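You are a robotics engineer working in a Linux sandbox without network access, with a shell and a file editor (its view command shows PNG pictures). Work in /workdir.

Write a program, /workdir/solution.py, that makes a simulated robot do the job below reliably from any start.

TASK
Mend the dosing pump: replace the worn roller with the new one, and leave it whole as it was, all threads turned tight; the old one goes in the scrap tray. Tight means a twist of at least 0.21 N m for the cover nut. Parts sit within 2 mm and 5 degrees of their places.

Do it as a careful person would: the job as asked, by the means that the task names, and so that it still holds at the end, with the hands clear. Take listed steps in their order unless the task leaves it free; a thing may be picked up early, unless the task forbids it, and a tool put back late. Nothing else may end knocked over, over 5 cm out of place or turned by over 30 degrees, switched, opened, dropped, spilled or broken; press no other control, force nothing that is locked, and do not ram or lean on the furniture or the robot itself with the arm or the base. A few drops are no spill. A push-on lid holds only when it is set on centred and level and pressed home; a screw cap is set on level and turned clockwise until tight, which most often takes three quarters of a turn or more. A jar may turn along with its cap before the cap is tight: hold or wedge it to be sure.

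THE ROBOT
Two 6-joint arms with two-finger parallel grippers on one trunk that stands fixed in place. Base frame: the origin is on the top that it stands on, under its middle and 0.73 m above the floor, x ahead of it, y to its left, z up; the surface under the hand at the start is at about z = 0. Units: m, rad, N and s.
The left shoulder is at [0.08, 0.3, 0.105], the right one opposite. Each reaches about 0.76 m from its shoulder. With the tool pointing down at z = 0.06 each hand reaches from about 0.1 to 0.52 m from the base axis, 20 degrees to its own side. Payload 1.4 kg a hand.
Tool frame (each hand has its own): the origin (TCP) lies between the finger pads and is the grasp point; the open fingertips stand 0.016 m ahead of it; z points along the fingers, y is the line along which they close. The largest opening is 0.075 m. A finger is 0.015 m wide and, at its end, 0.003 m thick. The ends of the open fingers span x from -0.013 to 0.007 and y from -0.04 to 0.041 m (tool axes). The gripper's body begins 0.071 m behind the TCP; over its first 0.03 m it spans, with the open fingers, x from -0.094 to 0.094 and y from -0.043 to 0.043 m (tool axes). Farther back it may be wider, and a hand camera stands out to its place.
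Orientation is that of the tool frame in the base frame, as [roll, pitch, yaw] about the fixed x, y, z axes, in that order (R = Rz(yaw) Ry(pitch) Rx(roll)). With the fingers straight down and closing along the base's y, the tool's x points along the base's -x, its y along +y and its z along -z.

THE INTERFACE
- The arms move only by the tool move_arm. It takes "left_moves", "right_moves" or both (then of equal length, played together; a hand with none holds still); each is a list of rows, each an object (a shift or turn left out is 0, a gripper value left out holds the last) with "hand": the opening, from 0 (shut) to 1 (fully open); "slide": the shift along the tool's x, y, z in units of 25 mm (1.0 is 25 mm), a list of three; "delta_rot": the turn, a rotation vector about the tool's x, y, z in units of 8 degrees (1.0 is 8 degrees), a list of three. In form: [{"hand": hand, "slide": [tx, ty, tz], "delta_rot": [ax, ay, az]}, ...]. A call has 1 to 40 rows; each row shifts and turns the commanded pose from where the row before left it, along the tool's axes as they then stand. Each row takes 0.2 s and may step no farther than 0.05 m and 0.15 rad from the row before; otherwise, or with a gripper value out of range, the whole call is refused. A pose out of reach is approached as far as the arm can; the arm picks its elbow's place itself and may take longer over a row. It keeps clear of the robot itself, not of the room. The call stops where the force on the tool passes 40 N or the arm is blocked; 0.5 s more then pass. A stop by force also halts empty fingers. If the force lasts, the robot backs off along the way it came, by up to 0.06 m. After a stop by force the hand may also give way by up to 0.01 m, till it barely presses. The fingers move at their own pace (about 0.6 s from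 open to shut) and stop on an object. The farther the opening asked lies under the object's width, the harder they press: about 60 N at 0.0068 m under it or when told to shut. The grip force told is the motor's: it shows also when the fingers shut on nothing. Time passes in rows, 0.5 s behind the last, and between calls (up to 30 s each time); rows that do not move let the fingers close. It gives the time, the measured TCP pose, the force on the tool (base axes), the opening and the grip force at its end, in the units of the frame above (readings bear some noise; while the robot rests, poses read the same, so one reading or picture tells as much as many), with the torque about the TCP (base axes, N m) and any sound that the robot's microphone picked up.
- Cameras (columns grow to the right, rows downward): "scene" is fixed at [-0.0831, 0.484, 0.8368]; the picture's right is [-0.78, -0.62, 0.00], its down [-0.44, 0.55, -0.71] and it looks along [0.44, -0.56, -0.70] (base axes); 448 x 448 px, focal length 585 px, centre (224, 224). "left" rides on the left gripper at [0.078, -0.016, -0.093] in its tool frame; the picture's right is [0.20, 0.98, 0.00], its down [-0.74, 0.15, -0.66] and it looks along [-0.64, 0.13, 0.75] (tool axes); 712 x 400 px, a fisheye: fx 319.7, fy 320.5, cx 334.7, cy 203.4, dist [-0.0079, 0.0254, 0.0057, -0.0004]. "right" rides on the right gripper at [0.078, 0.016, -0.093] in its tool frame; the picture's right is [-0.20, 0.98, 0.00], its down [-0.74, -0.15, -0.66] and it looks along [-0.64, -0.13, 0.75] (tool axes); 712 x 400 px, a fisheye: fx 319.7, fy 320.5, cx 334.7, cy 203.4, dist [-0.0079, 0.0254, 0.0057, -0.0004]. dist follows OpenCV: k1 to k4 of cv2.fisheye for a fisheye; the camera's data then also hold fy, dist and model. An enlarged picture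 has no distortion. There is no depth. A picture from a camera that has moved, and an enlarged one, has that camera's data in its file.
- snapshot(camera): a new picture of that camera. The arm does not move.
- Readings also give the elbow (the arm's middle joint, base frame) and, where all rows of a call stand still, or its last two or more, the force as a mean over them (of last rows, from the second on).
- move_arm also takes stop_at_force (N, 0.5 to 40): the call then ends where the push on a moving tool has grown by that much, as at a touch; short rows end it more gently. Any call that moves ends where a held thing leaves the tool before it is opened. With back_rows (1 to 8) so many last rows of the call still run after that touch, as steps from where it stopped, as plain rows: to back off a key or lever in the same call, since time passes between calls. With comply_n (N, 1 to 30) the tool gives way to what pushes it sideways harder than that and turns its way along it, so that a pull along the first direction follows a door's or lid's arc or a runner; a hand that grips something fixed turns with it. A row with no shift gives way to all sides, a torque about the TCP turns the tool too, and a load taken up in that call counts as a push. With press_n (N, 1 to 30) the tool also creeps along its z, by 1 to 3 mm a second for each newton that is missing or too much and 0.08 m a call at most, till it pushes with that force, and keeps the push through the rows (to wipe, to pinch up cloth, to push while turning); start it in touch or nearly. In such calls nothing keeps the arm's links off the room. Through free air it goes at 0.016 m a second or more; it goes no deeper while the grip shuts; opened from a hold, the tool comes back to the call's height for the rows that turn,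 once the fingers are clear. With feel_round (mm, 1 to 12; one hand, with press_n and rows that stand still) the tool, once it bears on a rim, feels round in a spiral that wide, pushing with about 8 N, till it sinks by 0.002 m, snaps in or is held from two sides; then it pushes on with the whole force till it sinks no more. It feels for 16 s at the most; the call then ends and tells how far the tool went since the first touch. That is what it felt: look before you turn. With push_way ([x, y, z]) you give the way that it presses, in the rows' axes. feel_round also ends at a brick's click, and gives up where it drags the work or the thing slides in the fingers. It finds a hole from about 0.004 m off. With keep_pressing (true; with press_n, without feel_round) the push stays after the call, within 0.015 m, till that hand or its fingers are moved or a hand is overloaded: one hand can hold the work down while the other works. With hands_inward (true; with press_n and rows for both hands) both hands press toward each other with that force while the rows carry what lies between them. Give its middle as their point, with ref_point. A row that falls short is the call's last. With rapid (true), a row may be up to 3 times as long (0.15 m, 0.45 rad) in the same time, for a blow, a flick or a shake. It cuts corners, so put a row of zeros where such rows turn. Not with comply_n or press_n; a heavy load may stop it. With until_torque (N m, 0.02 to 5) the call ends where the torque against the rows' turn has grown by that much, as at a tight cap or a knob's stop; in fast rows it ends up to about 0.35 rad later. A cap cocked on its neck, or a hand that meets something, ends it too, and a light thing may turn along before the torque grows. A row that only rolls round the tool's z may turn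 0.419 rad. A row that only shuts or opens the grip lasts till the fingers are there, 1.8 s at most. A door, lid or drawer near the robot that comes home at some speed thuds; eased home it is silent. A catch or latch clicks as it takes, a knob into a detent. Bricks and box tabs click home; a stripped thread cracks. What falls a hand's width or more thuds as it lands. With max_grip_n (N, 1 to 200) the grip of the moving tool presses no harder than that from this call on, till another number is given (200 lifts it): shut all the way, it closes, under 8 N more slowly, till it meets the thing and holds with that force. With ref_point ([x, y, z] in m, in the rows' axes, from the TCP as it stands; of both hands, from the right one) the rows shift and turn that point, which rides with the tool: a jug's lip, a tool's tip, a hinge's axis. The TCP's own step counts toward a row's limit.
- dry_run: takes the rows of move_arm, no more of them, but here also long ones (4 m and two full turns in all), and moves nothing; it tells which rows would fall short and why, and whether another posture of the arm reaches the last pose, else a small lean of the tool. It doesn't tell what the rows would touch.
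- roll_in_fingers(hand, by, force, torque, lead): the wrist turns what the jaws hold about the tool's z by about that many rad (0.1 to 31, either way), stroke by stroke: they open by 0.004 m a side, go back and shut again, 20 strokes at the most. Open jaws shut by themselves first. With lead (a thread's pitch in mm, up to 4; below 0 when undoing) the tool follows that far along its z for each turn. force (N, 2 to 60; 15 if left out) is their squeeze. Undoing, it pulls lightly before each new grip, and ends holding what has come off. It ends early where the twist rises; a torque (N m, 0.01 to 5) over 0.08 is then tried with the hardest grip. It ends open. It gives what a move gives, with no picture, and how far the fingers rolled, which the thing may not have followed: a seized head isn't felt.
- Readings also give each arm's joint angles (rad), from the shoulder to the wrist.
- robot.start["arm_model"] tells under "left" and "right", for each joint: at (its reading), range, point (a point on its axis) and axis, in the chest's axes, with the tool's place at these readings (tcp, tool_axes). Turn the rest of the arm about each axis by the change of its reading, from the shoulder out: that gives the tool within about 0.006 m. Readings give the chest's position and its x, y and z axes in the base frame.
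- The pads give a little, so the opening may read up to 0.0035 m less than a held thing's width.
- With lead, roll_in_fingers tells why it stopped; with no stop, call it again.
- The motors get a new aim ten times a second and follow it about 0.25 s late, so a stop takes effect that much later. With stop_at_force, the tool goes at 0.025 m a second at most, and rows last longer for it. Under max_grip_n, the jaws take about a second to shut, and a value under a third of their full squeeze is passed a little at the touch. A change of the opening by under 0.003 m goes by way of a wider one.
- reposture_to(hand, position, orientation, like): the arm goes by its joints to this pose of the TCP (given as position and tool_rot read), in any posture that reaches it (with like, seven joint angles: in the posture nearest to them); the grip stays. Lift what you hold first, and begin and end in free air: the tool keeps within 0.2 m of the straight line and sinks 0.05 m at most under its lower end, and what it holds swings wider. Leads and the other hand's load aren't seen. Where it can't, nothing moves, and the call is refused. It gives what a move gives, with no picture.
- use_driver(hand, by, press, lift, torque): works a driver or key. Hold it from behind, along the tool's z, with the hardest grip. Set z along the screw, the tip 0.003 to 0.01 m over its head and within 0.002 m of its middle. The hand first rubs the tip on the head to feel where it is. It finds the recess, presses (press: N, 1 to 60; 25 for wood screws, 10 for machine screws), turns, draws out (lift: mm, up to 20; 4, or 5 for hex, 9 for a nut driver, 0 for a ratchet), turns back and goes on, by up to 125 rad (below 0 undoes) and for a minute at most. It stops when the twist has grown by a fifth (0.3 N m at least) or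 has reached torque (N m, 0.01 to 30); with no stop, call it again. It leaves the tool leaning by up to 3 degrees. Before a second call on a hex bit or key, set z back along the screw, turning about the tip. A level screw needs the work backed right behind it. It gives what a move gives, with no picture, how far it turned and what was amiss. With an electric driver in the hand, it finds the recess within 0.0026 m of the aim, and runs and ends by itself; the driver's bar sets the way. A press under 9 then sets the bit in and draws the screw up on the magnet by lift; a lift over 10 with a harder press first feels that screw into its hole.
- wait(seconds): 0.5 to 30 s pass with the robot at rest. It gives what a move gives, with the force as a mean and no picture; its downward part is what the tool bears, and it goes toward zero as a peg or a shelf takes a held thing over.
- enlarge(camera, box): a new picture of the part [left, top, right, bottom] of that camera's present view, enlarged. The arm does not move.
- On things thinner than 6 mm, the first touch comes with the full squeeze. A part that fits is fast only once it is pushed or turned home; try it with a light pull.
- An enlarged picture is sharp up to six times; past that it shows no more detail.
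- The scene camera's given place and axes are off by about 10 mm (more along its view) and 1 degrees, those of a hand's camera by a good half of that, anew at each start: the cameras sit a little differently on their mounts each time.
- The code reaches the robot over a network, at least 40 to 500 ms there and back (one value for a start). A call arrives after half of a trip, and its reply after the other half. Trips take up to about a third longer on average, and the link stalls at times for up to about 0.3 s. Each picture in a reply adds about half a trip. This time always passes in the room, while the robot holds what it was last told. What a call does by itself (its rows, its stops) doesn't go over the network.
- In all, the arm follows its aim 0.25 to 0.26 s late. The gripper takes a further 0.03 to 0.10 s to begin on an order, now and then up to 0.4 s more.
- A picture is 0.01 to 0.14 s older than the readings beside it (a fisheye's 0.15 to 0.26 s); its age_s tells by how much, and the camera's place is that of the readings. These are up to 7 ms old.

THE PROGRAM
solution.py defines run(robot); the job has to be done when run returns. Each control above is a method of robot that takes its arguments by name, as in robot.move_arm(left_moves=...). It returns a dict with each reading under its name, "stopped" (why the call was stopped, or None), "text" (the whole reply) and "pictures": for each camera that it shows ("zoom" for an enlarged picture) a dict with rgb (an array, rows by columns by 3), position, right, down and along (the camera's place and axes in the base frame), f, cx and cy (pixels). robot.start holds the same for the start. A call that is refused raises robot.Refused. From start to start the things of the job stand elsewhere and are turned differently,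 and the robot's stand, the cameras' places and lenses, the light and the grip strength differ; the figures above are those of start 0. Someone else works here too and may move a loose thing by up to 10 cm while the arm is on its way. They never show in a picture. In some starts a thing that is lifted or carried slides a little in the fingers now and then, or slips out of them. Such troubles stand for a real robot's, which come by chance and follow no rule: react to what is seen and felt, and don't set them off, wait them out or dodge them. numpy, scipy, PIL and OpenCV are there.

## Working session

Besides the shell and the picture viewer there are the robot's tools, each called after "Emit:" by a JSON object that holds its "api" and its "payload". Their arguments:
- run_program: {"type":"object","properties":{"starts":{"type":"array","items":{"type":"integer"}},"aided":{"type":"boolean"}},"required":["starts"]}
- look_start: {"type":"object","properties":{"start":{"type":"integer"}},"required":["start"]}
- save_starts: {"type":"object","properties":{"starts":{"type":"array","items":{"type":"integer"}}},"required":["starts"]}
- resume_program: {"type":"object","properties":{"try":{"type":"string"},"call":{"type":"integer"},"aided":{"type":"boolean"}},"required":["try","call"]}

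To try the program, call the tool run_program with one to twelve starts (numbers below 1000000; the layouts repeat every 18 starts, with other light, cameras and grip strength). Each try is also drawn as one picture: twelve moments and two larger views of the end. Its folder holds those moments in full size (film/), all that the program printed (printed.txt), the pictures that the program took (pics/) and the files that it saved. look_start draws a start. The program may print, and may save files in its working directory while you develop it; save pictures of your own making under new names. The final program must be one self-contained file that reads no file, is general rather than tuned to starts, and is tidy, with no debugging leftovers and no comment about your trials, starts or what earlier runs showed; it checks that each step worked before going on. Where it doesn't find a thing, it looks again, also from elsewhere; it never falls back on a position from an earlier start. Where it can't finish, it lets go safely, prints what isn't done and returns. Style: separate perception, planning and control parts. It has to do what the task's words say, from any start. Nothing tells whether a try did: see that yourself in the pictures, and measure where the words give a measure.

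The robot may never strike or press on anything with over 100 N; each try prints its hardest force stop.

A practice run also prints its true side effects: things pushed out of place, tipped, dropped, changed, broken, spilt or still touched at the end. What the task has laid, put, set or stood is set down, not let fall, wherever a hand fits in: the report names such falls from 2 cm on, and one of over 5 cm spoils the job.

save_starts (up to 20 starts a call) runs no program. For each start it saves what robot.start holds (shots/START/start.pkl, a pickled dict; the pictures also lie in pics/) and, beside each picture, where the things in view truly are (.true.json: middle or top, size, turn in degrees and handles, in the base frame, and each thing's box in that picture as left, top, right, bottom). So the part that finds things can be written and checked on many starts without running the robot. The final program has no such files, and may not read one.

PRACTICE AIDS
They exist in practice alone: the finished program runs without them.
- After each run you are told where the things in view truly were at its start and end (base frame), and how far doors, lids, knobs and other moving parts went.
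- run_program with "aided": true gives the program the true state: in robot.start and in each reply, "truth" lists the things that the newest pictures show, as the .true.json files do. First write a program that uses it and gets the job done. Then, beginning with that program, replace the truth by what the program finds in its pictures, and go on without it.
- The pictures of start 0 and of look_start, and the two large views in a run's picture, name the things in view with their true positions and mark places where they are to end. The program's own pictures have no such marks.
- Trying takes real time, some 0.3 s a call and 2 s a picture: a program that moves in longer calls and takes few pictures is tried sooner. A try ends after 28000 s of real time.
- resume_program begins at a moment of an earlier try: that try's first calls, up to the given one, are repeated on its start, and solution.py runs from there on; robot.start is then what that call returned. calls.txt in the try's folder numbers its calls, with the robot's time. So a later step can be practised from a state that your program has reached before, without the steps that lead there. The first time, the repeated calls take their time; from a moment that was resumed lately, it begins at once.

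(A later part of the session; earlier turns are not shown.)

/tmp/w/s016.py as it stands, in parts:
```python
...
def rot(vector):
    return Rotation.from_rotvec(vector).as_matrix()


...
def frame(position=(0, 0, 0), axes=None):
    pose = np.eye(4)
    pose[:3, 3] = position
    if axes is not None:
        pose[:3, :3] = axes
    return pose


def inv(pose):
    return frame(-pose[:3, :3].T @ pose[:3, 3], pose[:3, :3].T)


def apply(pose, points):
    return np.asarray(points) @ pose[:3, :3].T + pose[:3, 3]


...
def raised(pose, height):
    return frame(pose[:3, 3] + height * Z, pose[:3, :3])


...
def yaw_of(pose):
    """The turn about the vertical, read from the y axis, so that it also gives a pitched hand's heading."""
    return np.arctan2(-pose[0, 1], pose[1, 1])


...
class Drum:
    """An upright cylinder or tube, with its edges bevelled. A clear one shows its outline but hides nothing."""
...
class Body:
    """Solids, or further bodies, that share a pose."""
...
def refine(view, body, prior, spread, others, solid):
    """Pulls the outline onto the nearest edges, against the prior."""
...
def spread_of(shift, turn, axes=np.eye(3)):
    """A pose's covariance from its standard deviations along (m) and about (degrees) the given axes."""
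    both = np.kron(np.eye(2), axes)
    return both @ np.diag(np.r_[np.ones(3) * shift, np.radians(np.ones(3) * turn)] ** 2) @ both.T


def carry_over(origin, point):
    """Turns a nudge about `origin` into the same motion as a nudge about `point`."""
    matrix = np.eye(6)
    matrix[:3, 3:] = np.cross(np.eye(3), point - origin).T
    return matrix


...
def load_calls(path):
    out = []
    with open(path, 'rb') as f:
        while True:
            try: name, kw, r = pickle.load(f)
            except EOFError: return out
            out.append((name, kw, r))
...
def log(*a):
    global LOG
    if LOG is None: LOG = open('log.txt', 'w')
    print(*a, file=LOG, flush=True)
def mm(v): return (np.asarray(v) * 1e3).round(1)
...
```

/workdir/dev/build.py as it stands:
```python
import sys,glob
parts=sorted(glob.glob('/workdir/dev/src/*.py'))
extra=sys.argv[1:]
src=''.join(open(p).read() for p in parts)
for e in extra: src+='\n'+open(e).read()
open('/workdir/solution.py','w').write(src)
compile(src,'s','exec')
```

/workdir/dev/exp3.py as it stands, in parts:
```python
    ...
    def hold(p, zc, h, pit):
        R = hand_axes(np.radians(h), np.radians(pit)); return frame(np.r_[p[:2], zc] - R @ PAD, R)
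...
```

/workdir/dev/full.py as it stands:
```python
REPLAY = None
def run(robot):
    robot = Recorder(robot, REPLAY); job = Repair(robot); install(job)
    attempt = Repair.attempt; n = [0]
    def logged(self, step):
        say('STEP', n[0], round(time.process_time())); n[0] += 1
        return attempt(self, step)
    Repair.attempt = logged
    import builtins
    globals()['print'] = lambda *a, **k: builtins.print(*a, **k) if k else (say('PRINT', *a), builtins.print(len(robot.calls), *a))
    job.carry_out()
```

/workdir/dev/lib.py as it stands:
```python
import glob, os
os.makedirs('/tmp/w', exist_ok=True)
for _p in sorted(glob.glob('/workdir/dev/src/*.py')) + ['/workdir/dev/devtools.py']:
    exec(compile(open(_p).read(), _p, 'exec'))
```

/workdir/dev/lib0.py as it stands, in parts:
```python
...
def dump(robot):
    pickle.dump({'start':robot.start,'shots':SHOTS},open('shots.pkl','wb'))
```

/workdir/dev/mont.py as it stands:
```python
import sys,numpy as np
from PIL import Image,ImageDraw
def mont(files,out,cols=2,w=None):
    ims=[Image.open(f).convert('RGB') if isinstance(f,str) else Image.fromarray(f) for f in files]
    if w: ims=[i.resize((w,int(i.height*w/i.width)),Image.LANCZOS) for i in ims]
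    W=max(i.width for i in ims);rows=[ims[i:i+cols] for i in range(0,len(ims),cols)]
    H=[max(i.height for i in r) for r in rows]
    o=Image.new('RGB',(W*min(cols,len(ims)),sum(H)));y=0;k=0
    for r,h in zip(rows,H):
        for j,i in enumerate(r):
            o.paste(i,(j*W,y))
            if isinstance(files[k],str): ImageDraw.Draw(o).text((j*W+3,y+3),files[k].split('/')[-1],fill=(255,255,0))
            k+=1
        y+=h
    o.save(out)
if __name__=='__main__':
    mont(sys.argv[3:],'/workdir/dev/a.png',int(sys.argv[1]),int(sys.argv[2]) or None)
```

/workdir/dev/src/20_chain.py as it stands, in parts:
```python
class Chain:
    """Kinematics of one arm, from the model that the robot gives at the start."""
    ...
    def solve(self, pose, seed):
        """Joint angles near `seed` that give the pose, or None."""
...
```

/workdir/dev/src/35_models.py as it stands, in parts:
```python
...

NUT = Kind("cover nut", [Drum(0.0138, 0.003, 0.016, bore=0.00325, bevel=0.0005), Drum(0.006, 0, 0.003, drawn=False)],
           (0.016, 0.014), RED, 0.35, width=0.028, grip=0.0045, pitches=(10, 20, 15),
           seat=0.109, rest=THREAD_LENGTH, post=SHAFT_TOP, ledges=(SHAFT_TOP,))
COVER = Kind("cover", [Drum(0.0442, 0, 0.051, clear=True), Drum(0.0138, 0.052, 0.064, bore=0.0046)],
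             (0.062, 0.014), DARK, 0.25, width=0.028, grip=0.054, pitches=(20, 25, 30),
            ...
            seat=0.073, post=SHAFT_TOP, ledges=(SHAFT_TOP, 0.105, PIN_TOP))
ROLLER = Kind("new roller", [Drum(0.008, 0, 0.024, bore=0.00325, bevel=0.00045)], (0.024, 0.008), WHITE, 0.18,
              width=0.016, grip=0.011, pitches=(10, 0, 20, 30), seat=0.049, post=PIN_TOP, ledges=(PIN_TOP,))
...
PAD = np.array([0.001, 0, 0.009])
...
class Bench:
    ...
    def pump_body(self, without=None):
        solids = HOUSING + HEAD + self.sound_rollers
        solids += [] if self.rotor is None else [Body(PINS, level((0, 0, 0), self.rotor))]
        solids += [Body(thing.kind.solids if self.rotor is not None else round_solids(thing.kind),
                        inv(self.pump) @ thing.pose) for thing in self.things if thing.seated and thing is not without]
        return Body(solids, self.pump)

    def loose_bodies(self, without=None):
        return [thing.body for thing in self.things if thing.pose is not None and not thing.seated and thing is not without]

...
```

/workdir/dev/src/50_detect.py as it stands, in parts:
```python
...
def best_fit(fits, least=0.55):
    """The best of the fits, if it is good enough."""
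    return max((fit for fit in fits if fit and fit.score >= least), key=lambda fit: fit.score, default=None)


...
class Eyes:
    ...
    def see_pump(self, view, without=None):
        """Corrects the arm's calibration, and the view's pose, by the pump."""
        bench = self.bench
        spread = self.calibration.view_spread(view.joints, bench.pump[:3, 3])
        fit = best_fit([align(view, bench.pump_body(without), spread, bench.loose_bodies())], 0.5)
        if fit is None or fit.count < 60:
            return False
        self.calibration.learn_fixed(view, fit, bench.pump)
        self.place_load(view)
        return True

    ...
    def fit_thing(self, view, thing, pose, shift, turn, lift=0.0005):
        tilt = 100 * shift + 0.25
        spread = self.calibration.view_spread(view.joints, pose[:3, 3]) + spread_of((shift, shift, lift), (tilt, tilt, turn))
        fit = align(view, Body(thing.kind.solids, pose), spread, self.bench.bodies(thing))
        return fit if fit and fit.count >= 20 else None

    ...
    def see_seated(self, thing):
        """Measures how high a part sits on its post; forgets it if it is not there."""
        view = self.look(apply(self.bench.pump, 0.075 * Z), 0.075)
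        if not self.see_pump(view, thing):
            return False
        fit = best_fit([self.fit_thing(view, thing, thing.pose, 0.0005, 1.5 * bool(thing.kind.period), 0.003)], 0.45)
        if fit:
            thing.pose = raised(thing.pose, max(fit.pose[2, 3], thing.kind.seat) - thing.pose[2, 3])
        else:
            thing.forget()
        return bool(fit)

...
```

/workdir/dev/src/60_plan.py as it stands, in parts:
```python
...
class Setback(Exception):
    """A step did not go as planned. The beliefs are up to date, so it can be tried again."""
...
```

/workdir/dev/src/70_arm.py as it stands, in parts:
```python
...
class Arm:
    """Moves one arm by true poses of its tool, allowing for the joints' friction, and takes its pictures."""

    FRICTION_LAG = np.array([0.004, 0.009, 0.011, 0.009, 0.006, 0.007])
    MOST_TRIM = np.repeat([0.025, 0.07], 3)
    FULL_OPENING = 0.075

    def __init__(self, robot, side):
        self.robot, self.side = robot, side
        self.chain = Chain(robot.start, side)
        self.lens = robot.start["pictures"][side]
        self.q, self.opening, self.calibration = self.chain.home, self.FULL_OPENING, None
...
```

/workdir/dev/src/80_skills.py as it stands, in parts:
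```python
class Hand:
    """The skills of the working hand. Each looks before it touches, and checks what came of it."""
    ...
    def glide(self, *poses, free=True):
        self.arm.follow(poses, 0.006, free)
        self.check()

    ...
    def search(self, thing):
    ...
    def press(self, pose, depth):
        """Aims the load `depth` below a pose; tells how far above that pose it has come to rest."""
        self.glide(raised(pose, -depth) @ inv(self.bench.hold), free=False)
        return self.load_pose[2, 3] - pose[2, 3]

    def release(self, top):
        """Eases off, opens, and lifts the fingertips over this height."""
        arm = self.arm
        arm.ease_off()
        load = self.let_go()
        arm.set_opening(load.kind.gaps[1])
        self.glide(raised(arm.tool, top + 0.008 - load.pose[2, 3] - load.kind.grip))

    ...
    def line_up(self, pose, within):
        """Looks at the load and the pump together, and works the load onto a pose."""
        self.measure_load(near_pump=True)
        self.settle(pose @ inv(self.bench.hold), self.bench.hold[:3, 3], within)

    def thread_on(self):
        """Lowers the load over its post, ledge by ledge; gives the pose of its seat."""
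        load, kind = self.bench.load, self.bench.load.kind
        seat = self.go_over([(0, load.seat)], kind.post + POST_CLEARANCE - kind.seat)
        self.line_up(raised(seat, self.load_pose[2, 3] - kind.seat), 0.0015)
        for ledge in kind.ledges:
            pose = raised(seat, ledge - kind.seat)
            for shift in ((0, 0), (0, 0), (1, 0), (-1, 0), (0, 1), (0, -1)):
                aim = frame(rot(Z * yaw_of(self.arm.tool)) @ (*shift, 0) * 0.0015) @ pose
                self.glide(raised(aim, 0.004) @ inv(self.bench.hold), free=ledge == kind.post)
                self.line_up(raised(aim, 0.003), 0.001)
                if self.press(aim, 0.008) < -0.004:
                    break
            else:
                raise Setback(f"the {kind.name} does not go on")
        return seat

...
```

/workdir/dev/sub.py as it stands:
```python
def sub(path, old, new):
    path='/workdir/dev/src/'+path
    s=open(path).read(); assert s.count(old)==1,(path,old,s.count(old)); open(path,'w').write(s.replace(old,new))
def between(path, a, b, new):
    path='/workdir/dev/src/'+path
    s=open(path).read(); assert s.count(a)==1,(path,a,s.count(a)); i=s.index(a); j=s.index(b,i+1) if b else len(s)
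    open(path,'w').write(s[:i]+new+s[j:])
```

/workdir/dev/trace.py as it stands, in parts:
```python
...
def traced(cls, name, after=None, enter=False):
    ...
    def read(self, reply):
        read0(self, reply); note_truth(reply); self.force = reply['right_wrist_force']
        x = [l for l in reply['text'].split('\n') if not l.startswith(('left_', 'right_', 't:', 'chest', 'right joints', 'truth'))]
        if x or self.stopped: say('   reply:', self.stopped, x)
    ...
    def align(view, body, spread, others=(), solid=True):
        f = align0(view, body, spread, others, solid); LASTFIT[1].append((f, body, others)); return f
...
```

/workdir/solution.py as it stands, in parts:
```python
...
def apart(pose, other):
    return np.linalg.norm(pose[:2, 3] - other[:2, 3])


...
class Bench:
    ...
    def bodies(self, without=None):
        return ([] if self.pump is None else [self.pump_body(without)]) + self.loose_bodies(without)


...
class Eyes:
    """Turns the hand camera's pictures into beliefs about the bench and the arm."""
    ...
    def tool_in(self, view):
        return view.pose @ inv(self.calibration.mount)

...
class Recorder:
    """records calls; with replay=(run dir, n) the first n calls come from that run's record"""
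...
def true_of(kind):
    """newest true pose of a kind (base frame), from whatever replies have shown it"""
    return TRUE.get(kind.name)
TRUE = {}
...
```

View /workdir/dev/a.png

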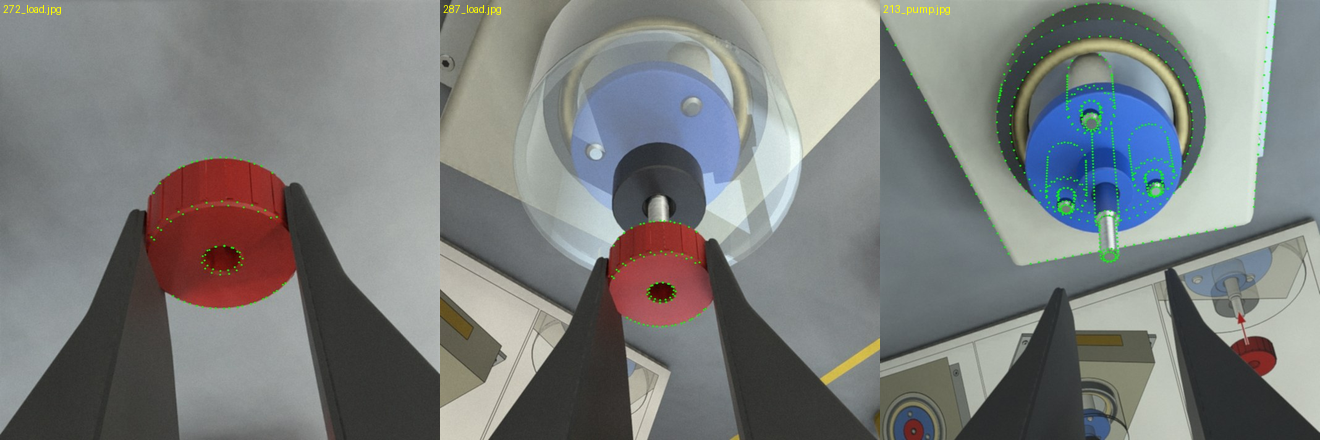

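```bash
cd /workdir/dev; cat > t19.py <<'E'
exec(open('/workdir/dev/lib.py').read())
import sys
LAG=Arm.FRICTION_LAG
for run in sys.argv[1:]:
    C=load_calls(f'/workdir/runs/{run}/calls.pkl')
    ch=Chain(C[0][2],'right')
    def rd(r): return frame(r['right_position'],Rotation.from_euler('xyz',r['right_tool_rot']).as_matrix())
    cmd=rd(C[0][2]); q=ch.home; S=[]
    for i,(n,kw,r) in enumerate(C):
        if n!='move_arm': continue
        for row in kw['right_moves']:
            cmd=cmd@frame(np.array(row['slide'])*.025,rot(np.array(row['delta_rot'])*np.radians(8)))
        q0=q; q=ch.solve(rd(r),np.array(r['right_joint angles'])[Chain.USED]); qc=ch.solve(cmd,q)
        if qc is not None: S.append((i,q0,q,qc,r['right_finger_gap'],len(kw['right_moves'])))
        if r.get('stopped') or 'out of reach' in r['text']: cmd=rd(r)
    out=[]
    for j in range(6):
        d=[]
        for a,b in zip(S,S[1:]):
            if b[5]>4 or b[4]<.024 or .024<b[4]<.0275: continue
            wa,wb=a[2][j]-a[1][j],b[2][j]-b[1][j]
            if wa*wb<0 and min(abs(wa),abs(wb))>.0025 and (a[5]<12): d.append(np.sign(wb)*((b[3]-b[2])-(a[3]-a[2]))[j]/2*1e3)
        out.append('%4.1f±%3.1f(%d)'%(np.median(d),np.std(d),len(d)) if d else '-')
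    n2=sum(1 for s in S if s[5]==2)
    print(run[4:],' '.join(out),n2)
print(LAG*1e3)
E
python3 t19.py $(cd ../runs; ls -d 022_*); grep -h "settle miss" ../runs/022*/log.txt | sed 's/.*miss \[//; s/\].*//' | python3 -c "
import sys,numpy as np
a=np.array([[float(x) for x in l.split()] for l in sys.stdin]); m=np.linalg.norm(a*[1,1,.5],axis=1); print(len(a),np.percentile(m,[50,75,90,97,99,100]))"
```

```text
start31  4.5±1.5(2) 11.5±4.3(2)  8.5±2.5(5)  5.3±4.1(6)  0.4±2.6(6)  2.9±2.9(6) 228
start33  0.7±0.0(1)  7.0±0.0(1)  7.2±2.5(11)  5.4±4.1(7)  3.4±0.0(1)  3.5±1.9(6) 173
start36 -  9.8±0.7(2)  4.0±3.3(5)  3.9±3.7(7) 11.4±0.0(1)  3.4±4.2(2) 183
start37  0.4±0.0(1)  8.2±3.1(7)  5.8±3.2(39)  6.6±4.7(18)  0.4±4.8(4)  3.0±2.9(12) 267
start42 -  9.0±0.0(1)  7.5±3.7(6)  4.4±3.4(5)  4.2±0.3(2)  2.4±0.8(2) 146
start43  0.9±1.5(4) -  7.8±2.2(4) -2.1±1.3(2)  2.5±1.0(3)  5.0±0.3(2) 179
start44 -  8.0±4.1(3)  6.1±4.5(20)  6.6±5.1(15)  4.2±4.1(2)  3.0±3.2(5) 229
start45  0.9±1.3(4)  9.1±1.0(2)  8.1±3.9(14)  4.8±2.3(14)  2.7±2.1(7)  5.2±1.8(5) 195
start46  0.6±2.1(2) -  8.3±1.6(12)  5.5±3.5(5) -2.0±0.0(1) -0.1±0.0(1) 159
start47  1.5±1.5(4)  6.9±1.1(2)  9.3±2.8(5)  4.2±2.6(3)  2.4±0.0(1)  5.1±3.8(3) 169
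start48 -  7.8±0.0(1)  8.6±1.4(11)  6.4±4.9(9)  4.4±0.0(1)  4.8±0.0(1) 178
start49  2.8±2.1(4) 10.7±4.0(2)  7.0±5.2(9)  5.5±5.0(6) -  3.2±2.5(4) 222
[ 4.  9. 11.  9.  6.  7.]
730 [0.87749644 1.17127059 1.40481275 1.84284257 2.29068721 2.47032387]
```

```bash
cd /workdir/dev; cat > t20.py <<'E'
exec(open('/workdir/dev/lib.py').read())
import sys
for run in sys.argv[1:]:
    C=load_calls(f'/workdir/runs/{run}/calls.pkl'); last={}; gap=.075; held=-1; pos=None
    for i,(n,kw,r) in enumerate(C):
        if 'right_finger_gap' in r and r['right_finger_gap'] is not None:
            pos=r['right_position']
            if r.get('right_grasp_force',0)>10: held=i
        for t in r.get('truth',[]):
            if 'centre' not in t or (t['name']=='roller' and t['centre'][2]>.055): continue
            c=np.array(t['centre']); k=t['name']
            if k in last and np.linalg.norm(c-last[k][1])>.008 and abs(c[2]-last[k][1][2])<.003 and c[2]<.04:
                print(run[4:],k,'calls',last[k][0],i,mm(last[k][1]),mm(c),'yaw',last[k][2],t.get('yaw'),'hand',pos,'last held',held)
            last[k]=(i,c,t.get('yaw'))
E
python3 t20.py $(cd ../runs; ls -d 019_* 02[012]_*) | cut -c1-200
```

```text
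start12 rotor disc calls 200 201 [ 400. -203.    9.] [ 400. -250.    9.] yaw -134.0 -134.0 hand [0.3976, -0.2032, 0.0585] last held 196
start18 pump cover calls 174 175 [ 326. -244.   32.] [ 268. -212.   32.] yaw -123.0 -122.0 hand [0.3106, -0.0903, 0.1587] last held 171
start22 pump cover calls 223 224 [ 332. -372.   32.] [ 279. -387.   32.] yaw -151.0 -149.0 hand [0.3283, -0.3724, 0.1008] last held 219
start40 roller calls 168 169 [252.  11.  12.] [309.  25.  12.] yaw 112.0 114.0 hand [0.2474, 0.0134, 0.0646] last held 162
start36 pump cover calls 241 242 [ 393. -276.   32.] [ 344. -301.   32.] yaw -131.0 -131.0 hand [0.39, -0.2758, 0.102] last held 237
start36 pump cover calls 242 243 [ 344. -301.   32.] [ 327. -309.   32.] yaw -131.0 -131.0 hand [0.39, -0.2758, 0.102] last held 237
start44 rotor disc calls 245 246 [210. -69.   9.] [136. -45.   9.] yaw -95.0 -96.0 hand [0.2131, -0.0767, 0.0555] last held 241
```

```bash
cd /workdir/runs; python3 - <<'E'
import glob,re,numpy as np
for run in sorted(glob.glob('019_*')+glob.glob('02[012]_*')):
    first=False; name=''
    for l in open(run+'/log.txt'):
        if ' shut ' in l: first=True; name=l.split('shut ')[1].split(' F')[0]
        m=re.search(r'see_load (\w+) (?:score ([\d.]+) n \d+ moved \[(.*?)\] \[(.*?)\]|no fit)',l)
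        if m:
            if m[1]=='False': print(run,name,l.strip()[:110]); continue
            d=np.array(m[3].split(),float); a=np.array(m[4].split(),float)
            if (np.linalg.norm(d)>(4 if first else 1.2)) or np.abs(a).max()>(4 if first else 1.5): print(run,name,'first' if first else '',l.split()[0],d,a,l.split('| ')[-1].strip())
            first=False
E
/workdir/dev/L 020_start26 190 197 150
```

```text
020_start21 cover  247 [-1.7 -0.1 -0.2] [-0.2  1.7 -0. ] err [-0.8 -0.   0.3] true yaw -86.0 tilt 3
020_start22 cover  275 [-0.6  1.8 -4. ] [ 1.1  1.  -0. ] err [-0.2 -0.5  0.4] true yaw -68.0 tilt 2
020_start26 rotor disc  298 [-0.1 -0.2  0. ] [-0.1  0.1 -2.3] err [ 0.1 -0.2 -0.4] true yaw -92.0 tilt 0
022_start31 cover nut first 322 [ 3.6  1.5 -1.4] [ 0.4 -1.5  0. ] err [-1.8  2.2 -2.1] true yaw -48.0 tilt 0
022_start33 cover nut first 266 [ 3.6  0.6 -2.4] [ 0.3 -1.8  0. ] err [ 0.9 -0.6 -0.6] true yaw -172.0 tilt 0
022_start36 cover nut first 290 [ 3.3  0.6 -2.3] [ 0.3 -1.8 -0. ] err [ 0.8  0.5 -1.7] true yaw -111.0 tilt 0
022_start37 new roller 242  see_load False no fit at [ 88.5 -14.8  35.3] yaw -2.1 tilt 0.0 | err [ 0.5 -0.8  0.3] true yaw -42.0 tilt
022_start43 cover nut first 272 [ 1.5  3.7 -2.6] [ 2.5 -0.5  0. ] err [-1.3  4.5  2. ] true yaw -123.0 tilt 0
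022_start45 cover nut first 299 [ 1.9  3.  -1.9] [ 2. -1.  0.] err [0.6 4.2 1.8] true yaw -85.0 tilt 0
022_start46 cover nut first 261 [ 1.5  3.4 -2.9] [ 2.3 -0.4  0. ] err [0.8 4.1 0.1] true yaw -128.0 tilt 0
022_start47 rotor disc  206 [-0.1 -0.3  0.2] [-0.2 -0.  -2.3] err [-0.5 -0.4  0.3] true yaw -92.0 tilt 0
022_start47 cover nut first 273 [ 0.9  4.3 -3.3] [ 2.4 -0.2 -0. ] err [-0.5  4.7  0.2] true yaw -121.0 tilt 0
 190  settle miss [ 0.1 -0.4 -0.2] [-0.3 -0.1 -0. ] head 47.4
 192  see_seated cover 0.1 score 0.83 n 175 moved [-0.5 -0.8 -0. ] [ 0.3 -0.1  0. ]
 192  see_again cover True  at [ 0.   0.  77.1] yaw -0.0 tilt 0.0 | err [0.  1.  0.1] true yaw -98.0 tilt 0
 193  settle miss [-0.5  0.8 -0.5] [-0.1  0.3  0.2] head 47.4
 194 shut cover F [2.7, 2.3, 2.8] T [-0.15  0.09 -0.01] gap 26.6 pitch 19.9
 195  ! the cover slipped out of the fingers
 195 PRINT Setback: the cover slipped out of the fingers.
```

```bash
cd /workdir/runs; python3 - <<'E'
import glob,re,numpy as np,collections
D=collections.defaultdict(list)
for run in sorted(glob.glob('02[012]_*')):
    name='';E=collections.defaultdict(list);head=0
    for l in open(run+'/log.txt'):
        if ' shut ' in l: name=l.split('shut ')[1].split(' F')[0]; pitch=round(float(l.split()[-1])/10)*10
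        if 'settle miss' in l: head=np.radians(float(l.split()[-1]))
        m=re.search(r'press z .* at \[(.*?)\].*err \[(.*?)\]',l)
        if m:
            a=np.array(m[1].split(),float); e=np.array(m[2].split(),float)
            if np.hypot(*a[:2])<30:
                c,s=np.cos(head),np.sin(head); E[name,pitch].append([c*e[0]+s*e[1],-s*e[0]+c*e[1],e[2]])
    for k in E: D[k].append(np.r_[np.mean(E[k],0),len(E[k])])
for k in sorted(D): print(k,len(D[k]),np.mean(D[k],0).round(2),np.std(D[k],0).round(2),np.abs(D[k]).max(0).round(1))
E
/workdir/dev/L 022_start37 238 246; cd ../dev; python3 mont.py 1 500 ../runs/022_start37/ov/242_load.jpg
```

```text
('cover', 20) 34 [-0.39  0.17 -0.1   3.21] [0.3  0.22 0.23 0.47] [1.1 0.6 0.7 5. ]
('cover nut', 0) 20 [ 0.05 -0.11 -0.24  2.65] [0.3  0.22 0.37 1.74] [ 0.5  0.5  0.9 10. ]
('cover nut', 10) 12 [ 1.56 -0.38 -1.36  3.58] [0.47 0.36 0.29 1.8 ] [2.3 1.1 1.9 9. ]
('new roller', 10) 34 [-0.65  0.21  0.06  2.35] [0.25 0.3  0.28 0.76] [1.3 0.9 0.6 5. ]
('rotor disc', 10) 8 [-0.3   0.08 -0.16  4.12] [0.16 0.21 0.2  0.33] [0.6 0.5 0.4 5. ]
('rotor disc', 20) 26 [-0.08  0.08 -0.15  4.04] [0.24 0.24 0.14 0.19] [0.5 0.5 0.5 5. ]
 239  settle miss [-0.4 -0.7 -1. ] [-0.3  0.2 -0. ] head -0.0
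 240 shut new roller F [-0.3, -1.0, 0.9] T [0.06 0.03 0.01] gap 14.7 pitch 9.8
 242  see_load False no fit at [ 88.5 -14.8  35.3] yaw -2.1 tilt 0.0 | err [ 0.5 -0.8  0.3] true yaw -42.0 tilt 0
 245   see_load True score 0.88 n 59 moved [-1.   0.   0.1] [-0.3  0.3  0. ] at [-21.8  -0.1 109.1] yaw -0.0 tilt 1.1 | err [ 0.2 -0.1  0.1] true yaw -40.0 tilt 1
 246   settle miss [-0.7 -0.8 -1. ] [-0.4  0.2  0.2] head 2.0
```

View /workdir/dev/a.png

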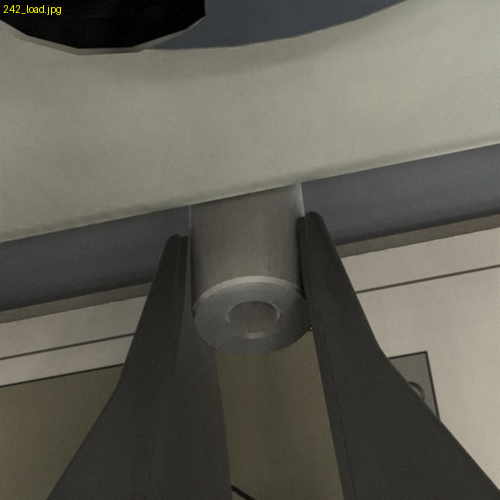

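```bash
cd /workdir/dev; python3 - <<'E'
import cv2,numpy as np
a=cv2.imread('../runs/022_start43/ov/272_load.jpg'); b=cv2.imread('../runs/021_start35/ov/329_load.jpg')
cv2.imwrite('a.png',np.hstack([cv2.resize(x[230:540,200:520],None,fx=2.2,fy=2.2,interpolation=cv2.INTER_CUBIC) for x in (a,b)]))
E
```

```text
(no output)
```

View /workdir/dev/a.png

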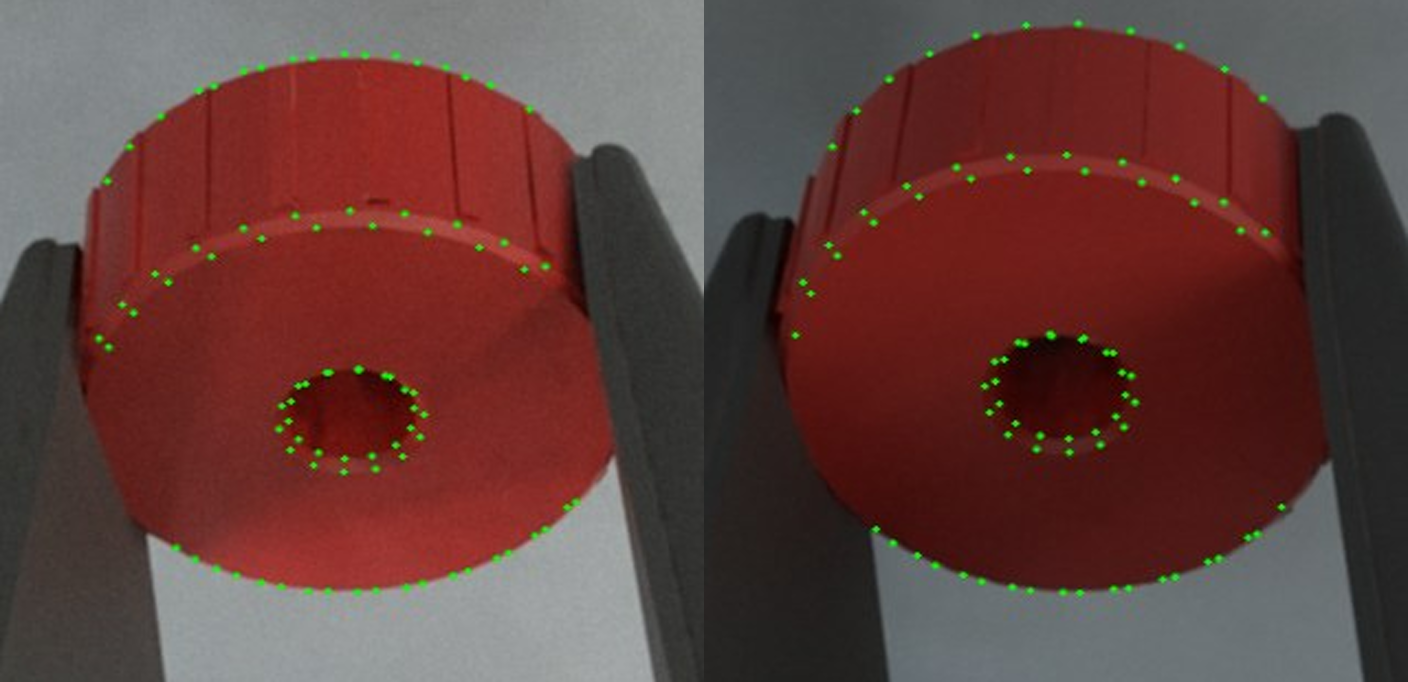

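```bash
cd /workdir/dev; cat > dump.py <<'E'
import sys,os
run_=sys.argv[1]; os.makedirs('/tmp/w/'+run_,exist_ok=True); os.chdir('/tmp/w/'+run_)
exec(open(f'/workdir/runs/{run_}/solution.py').read())
import copy
OUT=[]
sl=Eyes.see_load
def see_load(self,view):
    b=self.bench; t=true_of(b.load.kind)
    if t and apart(b.load.pose,b.pump)<.03 and sum(o[0]==b.load.kind.name for o in OUT)<3:
        v=copy.copy(view); v._gaps=None; v.smooth=None
        OUT.append((b.load.kind.name,v,b.load.pose,self.tool_in(view),b.bodies(b.load),b.pump,t['centre']-TRUE['pump'],t.get('tilt')))
    return sl(self,view)
Eyes.see_load=see_load
overlay=lambda *a,**k:None
REPLAY=(run_,10**6)
Recorder.keep=lambda *a:None
try: run(None)
except SystemExit: pass
pickle.dump(OUT,open(f'/tmp/w/loads_{run_}.pkl','wb')); sys.stdout.write(f'{run_} {len(OUT)}\n')
E
cd ../runs; time (ls -d 022_start{31,33,36,43,45,46,47,49} 021_start{30,32,34,35,38,39} | OMP_NUM_THREADS=1 OPENBLAS_NUM_THREADS=1 xargs -P2 -n1 python3 ../dev/dump.py 2>&1 | grep -v "Setback\|mended\|twist" | tail -20)
```

```text
021_start32 13
021_start30 12
021_start34 12
021_start35 13
021_start38 12
021_start39 12
022_start31 12
022_start33 12
022_start36 12
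022_start43 12
022_start46 12
022_start45 12
022_start47 12
022_start49 12
real	4m39.025s
user	9m9.964s
sys	0m2.934s
```

```bash
cd /workdir/dev; cat > t21.py <<'E'
exec(open('/workdir/dev/lib.py').read())
D=[]
for f in sorted(glob.glob('/tmp/w/loads_*.pkl')):
    seen={}
    for o in pickle.load(open(f,'rb')):
        seen[o[0]]=o
    for o in seen.values():
        o[1].smooth=cv2.GaussianBlur(o[1].rgb.astype(np.float32),(0,0),1.0); D.append((f[13:16],*o))
def ev(name,solids,h):
    E={}
    for g,n,view,pose,tool,others,pump,true,tilt in D:
        if n!=name: continue
        for _ in range(2):
            shift = carry_over(apply(tool, PAD), pose[:3, 3])
            spread = shift @ spread_of((0.003, 0.0004, 0.003), (0.8, 4, 0.8), tool[:3, :3]) @ shift.T
            f=refine(view,Body(solids,pose),pose,spread,others,True); pose=f.pose
        e=(apply(inv(pump)@pose,Z*h/2)-true)*1e3; e=rot(-Z*yaw_of(tool))@e
        E.setdefault(g,[]).append(np.r_[e,f.score])
    return ' | '.join('%s ± %s'%(np.mean(E[g],0).round(2),np.std(E[g],0)[:3].round(2)) for g in E)
if __name__=='__main__':
  for r,b,bv in ((.0138,.003,.0005),(.0138,.0033,.0005),(.0138,.0036,.0005),(.0138,.003,.0007),(.0136,.003,.0005),(.0137,.0033,.0006),(.0138,.0033,.0007),(.0138,.004,.0005)):
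    print(r,b,bv,ev('cover nut',[Drum(r,b,.016,bore=.00325,bevel=bv),Drum(0.006, 0, b, drawn=False)],.016))
  for r,bv,bo in ((.008,.00045,.00325),(.00805,.00045,.00325),(.0081,.00045,.00325),(.008,.0003,.00325)):
    print(r,bv,ev('new roller',[Drum(r,0,.024,bore=bo,bevel=bv)],.024))
E
python3 t21.py
```

```text
0.0138 0.003 0.0005 [ 0.12 -0.36 -0.29  0.91] ± [0.15 0.43 0.43] | [ 1.83 -0.55 -1.41  0.92] ± [0.46 0.41 0.56]
0.0138 0.0033 0.0005 [-0.27 -0.27  0.17  0.93] ± [0.2  0.42 0.44] | [ 0.94 -0.39 -0.61  0.95] ± [0.39 0.4  0.52]
0.0138 0.0036 0.0005 [-0.7  -0.17  0.68  0.93] ± [0.23 0.42 0.41] | [ 0.05 -0.22  0.18  0.96] ± [0.33 0.37 0.49]
0.0138 0.003 0.0007 [-0.37 -0.27  0.53  0.84] ± [0.21 0.43 0.4 ] | [ 1.04 -0.4  -0.57  0.87] ± [0.46 0.4  0.56]
0.0136 0.003 0.0005 [-0.82 -0.15  1.01  0.89] ± [0.24 0.41 0.43] | [ 1.   -0.38 -0.56  0.91] ± [0.4  0.39 0.52]
0.0137 0.0033 0.0006 [-0.92 -0.12  1.11  0.89] ± [0.25 0.43 0.41] | [ 0.03 -0.21  0.31  0.94] ± [0.36 0.38 0.5 ]
0.0138 0.0033 0.0007 [-0.78 -0.16  1.01  0.84] ± [0.25 0.43 0.36] | [ 0.22 -0.25  0.15  0.89] ± [0.38 0.39 0.49]
0.0138 0.004 0.0005 [-1.28 -0.04  1.37  0.93] ± [0.26 0.44 0.32] | [-1.08 -0.    1.19  0.97] ± [0.24 0.36 0.41]
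0.008 0.00045 [-0.6   0.24  0.22  0.9 ] ± [0.37 0.22 0.46] | [-0.26 -0.11  0.28  0.91] ± [0.35 0.25 0.26]
0.00805 0.00045 [-0.27  0.18 -0.09  0.89] ± [0.39 0.22 0.47] | [ 0.08 -0.17 -0.04  0.91] ± [0.34 0.25 0.26]
0.0081 0.00045 [ 0.05  0.13 -0.41  0.89] ± [0.4  0.23 0.48] | [ 0.43 -0.23 -0.38  0.9 ] ± [0.32 0.25 0.28]
0.008 0.0003 [-0.11  0.13 -0.31  0.74] ± [0.38 0.21 0.48] | [ 0.33 -0.21 -0.34  0.77] ± [0.33 0.24 0.32]
```

```bash
cd /workdir/dev; cat > t22.py <<'E'
__name__='x'
import sys,pickle
exec(open('/workdir/dev/t21.py').read())
for r,b,bv in ((.014,.004,.0005),(.01405,.004,.0005),(.014,.004,.0004),(.014,.0038,.0005)):
    print(r,b,bv,ev('cover nut',[Drum(r,b,.016,bore=.00325,bevel=bv),Drum(0.006, 0, b, drawn=False)],.016))
for r,k in ((.0442,.0138),(.0442,.0139),(.0443,.0139),(.0444,.0138)):
    print(r,k,ev('cover',[Drum(r, 0, 0.051, clear=True), Drum(k, 0.052, 0.064, bore=0.0046)],.064))
E
python3 t22.py
```

```text
0.014 0.004 0.0005 [-0.43 -0.23  0.19  0.95] ± [0.2  0.43 0.37] | [-0.24 -0.16  0.34  0.97] ± [0.23 0.37 0.43]
0.01405 0.004 0.0005 [-0.23 -0.27 -0.1   0.95] ± [0.19 0.43 0.39] | [-0.04 -0.2   0.14  0.97] ± [0.24 0.37 0.44]
0.014 0.004 0.0004 [-0.38 -0.24  0.02  0.92] ± [0.22 0.44 0.39] | [ 0.12 -0.25 -0.06  0.97] ± [0.26 0.37 0.46]
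0.014 0.0038 0.0005 [-0.13 -0.3  -0.17  0.95] ± [0.2  0.43 0.39] | [ 0.34 -0.28 -0.18  0.97] ± [0.27 0.38 0.46]
0.0442 0.0138 [-0.47  0.09 -0.21  0.72] ± [0.18 0.37 0.29] | [-0.49  0.06 -0.04  0.73] ± [0.46 0.09 0.29]
0.0442 0.0139 [-0.46  0.1  -0.23  0.72] ± [0.17 0.37 0.29] | [-0.48  0.07 -0.05  0.73] ± [0.45 0.09 0.3 ]
0.0443 0.0139 [-0.25  0.07 -0.38  0.73] ± [0.16 0.38 0.28] | [-0.27  0.04 -0.22  0.74] ± [0.43 0.09 0.29]
0.0444 0.0138 [-0.05  0.02 -0.51  0.72] ± [0.15 0.36 0.28] | [-0.06 -0.   -0.34  0.73] ± [0.43 0.09 0.28]
```

```bash
cd /workdir/dev; cat > /tmp/e.py <<'E'
from sub import *
sub('35_models.py','[Drum(0.0138, 0.003, 0.016, bore=0.00325, bevel=0.0005), Drum(0.006, 0, 0.003, drawn=False)]','[Drum(0.01405, 0.004, 0.016, bore=0.00325, bevel=0.0005), Drum(0.006, 0, 0.004, drawn=False)]')
sub('35_models.py','Drum(0.0442, 0, 0.051','Drum(0.0443, 0, 0.051')
sub('35_models.py','Drum(0.008, 0, 0.024','Drum(0.00805, 0, 0.024')
sub('70_arm.py','[0.004, 0.009, 0.011, 0.009, 0.006, 0.007]','[0.003, 0.009, 0.0085, 0.0065, 0.004, 0.0045]')
sub('50_detect.py','''        fit = best_fit([align(view, bench.pump_body(without), spread, bench.loose_bodies())], 0.5)
''','''        covering = bench.loose_bodies() + ([without.body] if without else [])
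        fit = best_fit([align(view, bench.pump_body(without), spread, covering)], 0.5)
''')
sub('50_detect.py','''        if not self.see_pump(view, thing):
            return False
        fit = best_fit([self.fit_thing(view, thing, thing.pose, 0.0005, 1.5 * bool(thing.kind.period), 0.003)], 0.45)
''','''        self.see_pump(view, thing)
        fit = best_fit([self.fit_thing(view, thing, thing.pose, 0.0005, 1.5 * bool(thing.kind.period), 0.003)], 0.45)
''')
between('80_skills.py','''            for shift in ((0, 0), (0, 0)''','''            else:
                raise Setback(f"the {kind.name} does not go on")''','''            for feel in (False, False, True, True):
                self.glide(raised(pose, 0.004) @ inv(self.bench.hold), free=ledge == kind.post)
                self.line_up(raised(pose, 0.003), 0.001)
                if self.press(pose, 0.008) < -0.004 or feel and self.feel_round(pose) < -0.004:
                    break
''')
sub('80_skills.py','''    def release(self, top):
''','''    def feel_round(self, pose):
        """Slides the pressed load round in a spiral, so that it can drop in."""
        spiral = [frame(rot(Z * turn) @ X * 0.0002 * turn - 0.008 * Z) @ pose for turn in np.arange(2, 19, 0.7)]
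        self.glide(*(aim @ inv(self.bench.hold) for aim in spiral), free=False)
        return self.press(pose, 0.008)

    def release(self, top):
''')
E
PYTHONPATH=. python3 /tmp/e.py; sed -n '/def thread_on/,/return seat/p' src/80_skills.py; grep -n "go_over\|set_down\|STEP" ../runs/022_start48/log.txt | head -40 | tr '\n' ';' | cut -c1-1500
```

```text
    def thread_on(self):
        """Lowers the load over its post, ledge by ledge; gives the pose of its seat."""
        load, kind = self.bench.load, self.bench.load.kind
        seat = self.go_over([(0, load.seat)], kind.post + POST_CLEARANCE - kind.seat)
        self.line_up(raised(seat, self.load_pose[2, 3] - kind.seat), 0.0015)
        for ledge in kind.ledges:
            pose = raised(seat, ledge - kind.seat)
            for feel in (False, False, True, True):
                self.glide(raised(pose, 0.004) @ inv(self.bench.hold), free=ledge == kind.post)
                self.line_up(raised(pose, 0.003), 0.001)
                if self.press(pose, 0.008) < -0.004 or feel and self.feel_round(pose) < -0.004:
                    break
            else:
                raise Setback(f"the {kind.name} does not go on")
        return seat
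1:   0 STEP 0 0;7:   5 STEP 1 4;22:  16 STEP 2 9;119: 115 > go_over;120: 117 > set_down;126: 124 STEP 3 13;140: 132 > go_over;141: 134 > set_down;147: 141 STEP 4 16;163: 152 > go_over;164: 154 > set_down;170: 161 STEP 5 19;187: 172 > go_over;189: 175 > go_over;190: 177 > set_down;197: 186 STEP 6 28;210: 199   > go_over;226: 216 STEP 7 32;239: 226   > go_over;259: 243 STEP 8 35;272: 253   > go_over;288: 272 STEP 9 39;301: 281   > go_over;506: 495 STEP 10 46;
```

```bash
cd /workdir/dev; cat > inj_bias.py <<'E'
_rng=np.random.default_rng()
_line=Hand.line_up; _dir={}
def line_up(self,pose,within):
    k=self.bench.load.kind.name
    d=_dir.setdefault(k,rot(Z*_rng.uniform(0,6.3))@X*.0023)
    ml=Hand.measure_load
    def m(s,near_pump=False):
        r=ml(s,near_pump); s.bench.hold=s.bench.hold.copy(); s.bench.hold[:3,3]+=s.arm.tool[:3,:3].T@d; return r
    Hand.measure_load=m
    try: _line(self,pose,within)
    finally: Hand.measure_load=ml
Hand.line_up=line_up
traced(Hand,'feel_round',lambda s,r,p:mm(r))
E
python3 build.py devtools.py trace.py inj_bias.py full.py
```

```text
(no output)
```

Emit:
{"api": "run_program", "payload": {"starts": [42,47], "aided": true}}

```text
start 42: the program ran to its end; ended at 908 s after 577 calls; force stops 0; side effects: none; picture: runs/023_start42/film.png
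truly, at the start (base frame, m): roller middle [0.381, -0.038, 0.012], turned 102.0 degrees; roller middle [0.345, -0.177, 0.061], turned -90.0 degrees; rotor disc middle [0.335, -0.16, 0.082], turned -90.0 degrees; pump cover middle [0.335, -0.16, 0.077], turned -90.0 degrees; cover nut middle [0.335, -0.16, 0.117], turned -90.0 degrees; worn roller middle [0.315, -0.16, 0.061], turned -90.0 degrees; scrap top [0.19, 0.069, 0.004], turned -152.0 degrees; plate cover middle [0.365, 0.252, 0.011], turned -90.0 degrees; dye vial middle [0.468, 0.24, 0.031], turned -90.0 degrees; swing arm middle [0.405, 0.35, 0.12], turned to 0.0 degrees (shut 0.0, open 90.0); assay plate middle [0.355, 0.165, 0.009], turned -90.0 degrees; waste cup middle [0.465, 0.17, 0.028], turned -90.0 degrees; plate gripper middle [0.235, 0.235, 0.062], turned 90.0 degrees; pump leaflet middle [0.584, -0.232, 0.133], turned -78.0 degrees; scrap tray middle [0.19, 0.069, 0.014], turned -152.0 degrees; deck leaflet middle [0.594, 0.482, 0.133], turned -90.0 degrees
truly, at the end (base frame, m): roller middle [0.315, -0.16, 0.061], turned 70.0 degrees; roller middle [0.345, -0.177, 0.061], turned -90.0 degrees; rotor disc middle [0.335, -0.16, 0.082], turned -90.0 degrees; pump cover middle [0.335, -0.159, 0.077], turned -87.0 degrees; cover nut middle [0.205, -0.066, 0.008], turned -138.0 degrees; worn roller middle [0.2, 0.052, 0.016], turned -4.0 degrees; scrap top [0.19, 0.07, 0.004], turned -152.0 degrees; plate cover middle [0.365, 0.252, 0.011], turned -90.0 degrees; dye vial middle [0.468, 0.24, 0.031], turned -90.0 degrees; swing arm middle [0.405, 0.35, 0.12], turned to 0.0 degrees (shut 0.0, open 90.0); assay plate middle [0.355, 0.165, 0.009], turned -90.0 degrees; waste cup middle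 [0.465, 0.17, 0.028], turned -90.0 degrees; plate gripper middle [0.235, 0.235, 0.062], turned 90.0 degrees; scrap tray middle [0.19, 0.07, 0.014], turned -152.0 degrees; pump leaflet middle [0.584, -0.232, 0.133], turned -78.0 degrees; deck leaflet middle [0.594, 0.482, 0.133], turned -90.0 degrees
truly, parts that move: swing arm turns from 0 (shut) to 90 (open) degrees: 0 at the start, 0 to 0 on the way, 0 at the end
266 Setback: the cover does not go on.
296 Setback: the cover does not go on.
373 Setback: the cover nut does not go on.
394 Setback: the cover nut does not go on.
439 Setback: the cover nut does not go on.
479 Setback: the cover nut does not go on.
523 Setback: the cover nut does not go on.
565 Setback: the cover nut does not go on.
577 Not done: put back and tighten the cover nut.

start 47: the program ran to its end; ended at 1185 s after 688 calls; force stops 0; side effects: none; picture: runs/023_start47/film.png
truly, at the start (base frame, m): roller middle [0.357, 0.082, 0.012], turned 41.0 degrees; roller middle [0.295, -0.077, 0.061], turned -90.0 degrees; rotor disc middle [0.285, -0.06, 0.082], turned -90.0 degrees; pump cover middle [0.285, -0.06, 0.077], turned -90.0 degrees; cover nut middle [0.285, -0.06, 0.117], turned -90.0 degrees; scrap top [0.147, 0.11, 0.004], turned -102.0 degrees; waste cup middle [0.415, 0.27, 0.028], turned -90.0 degrees; dye vial middle [0.418, 0.34, 0.031], turned -90.0 degrees; assay plate middle [0.305, 0.265, 0.009], turned -90.0 degrees; plate cover middle [0.315, 0.352, 0.011], turned -90.0 degrees; swing arm middle [0.355, 0.45, 0.12], turned to 0.0 degrees (shut 0.0, open 90.0); plate gripper middle [0.185, 0.335, 0.062], turned 90.0 degrees; pump leaflet middle [0.516, -0.108, 0.133], turned -92.0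 degrees; deck leaflet middle [0.544, 0.582, 0.133], turned -90.0 degrees; scrap tray middle [0.147, 0.11, 0.014], turned -102.0 degrees
truly, at the end (base frame, m): roller middle [0.265, -0.06, 0.061], turned -22.0 degrees; roller middle [0.295, -0.077, 0.061], turned -90.0 degrees; rotor disc middle [0.286, -0.06, 0.082], turned -90.0 degrees; pump cover middle [0.285, -0.06, 0.077], turned -90.0 degrees; cover nut middle [0.285, -0.06, 0.117], turned 146.0 degrees; worn roller middle [0.145, 0.102, 0.016], turned -11.0 degrees; scrap top [0.147, 0.11, 0.004], turned -102.0 degrees; waste cup middle [0.415, 0.27, 0.028], turned -90.0 degrees; dye vial middle [0.418, 0.34, 0.031], turned -90.0 degrees; assay plate middle [0.305, 0.265, 0.009], turned -90.0 degrees; plate cover middle [0.315, 0.352, 0.011], turned -90.0 degrees; swing arm middle [0.355, 0.45, 0.12], turned to 0.0 degrees (shut 0.0, open 90.0); plate gripper middle [0.185, 0.335, 0.062], turned 90.0 degrees; pump leaflet middle [0.516, -0.108, 0.133], turned -92.0 degrees; deck leaflet middle [0.544, 0.582, 0.133], turned -90.0 degrees; scrap tray middle [0.147, 0.11, 0.014], turned -102.0 degrees
truly, parts that move: swing arm turns from 0 (shut) to 90 (open) degrees: 0 at the start, 0 to 0 on the way, 0 at the end
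206 Setback: the rotor disc is not where it was.
255 Setback: the rotor disc does not go on.
306 Setback: the rotor disc does not go on.
369 Setback: the rotor disc does not go on.
482 Setback: the cover nut does not go on.
686 The cover nut is down and held a twist of 0.49 N m.
688 The pump is mended.
```

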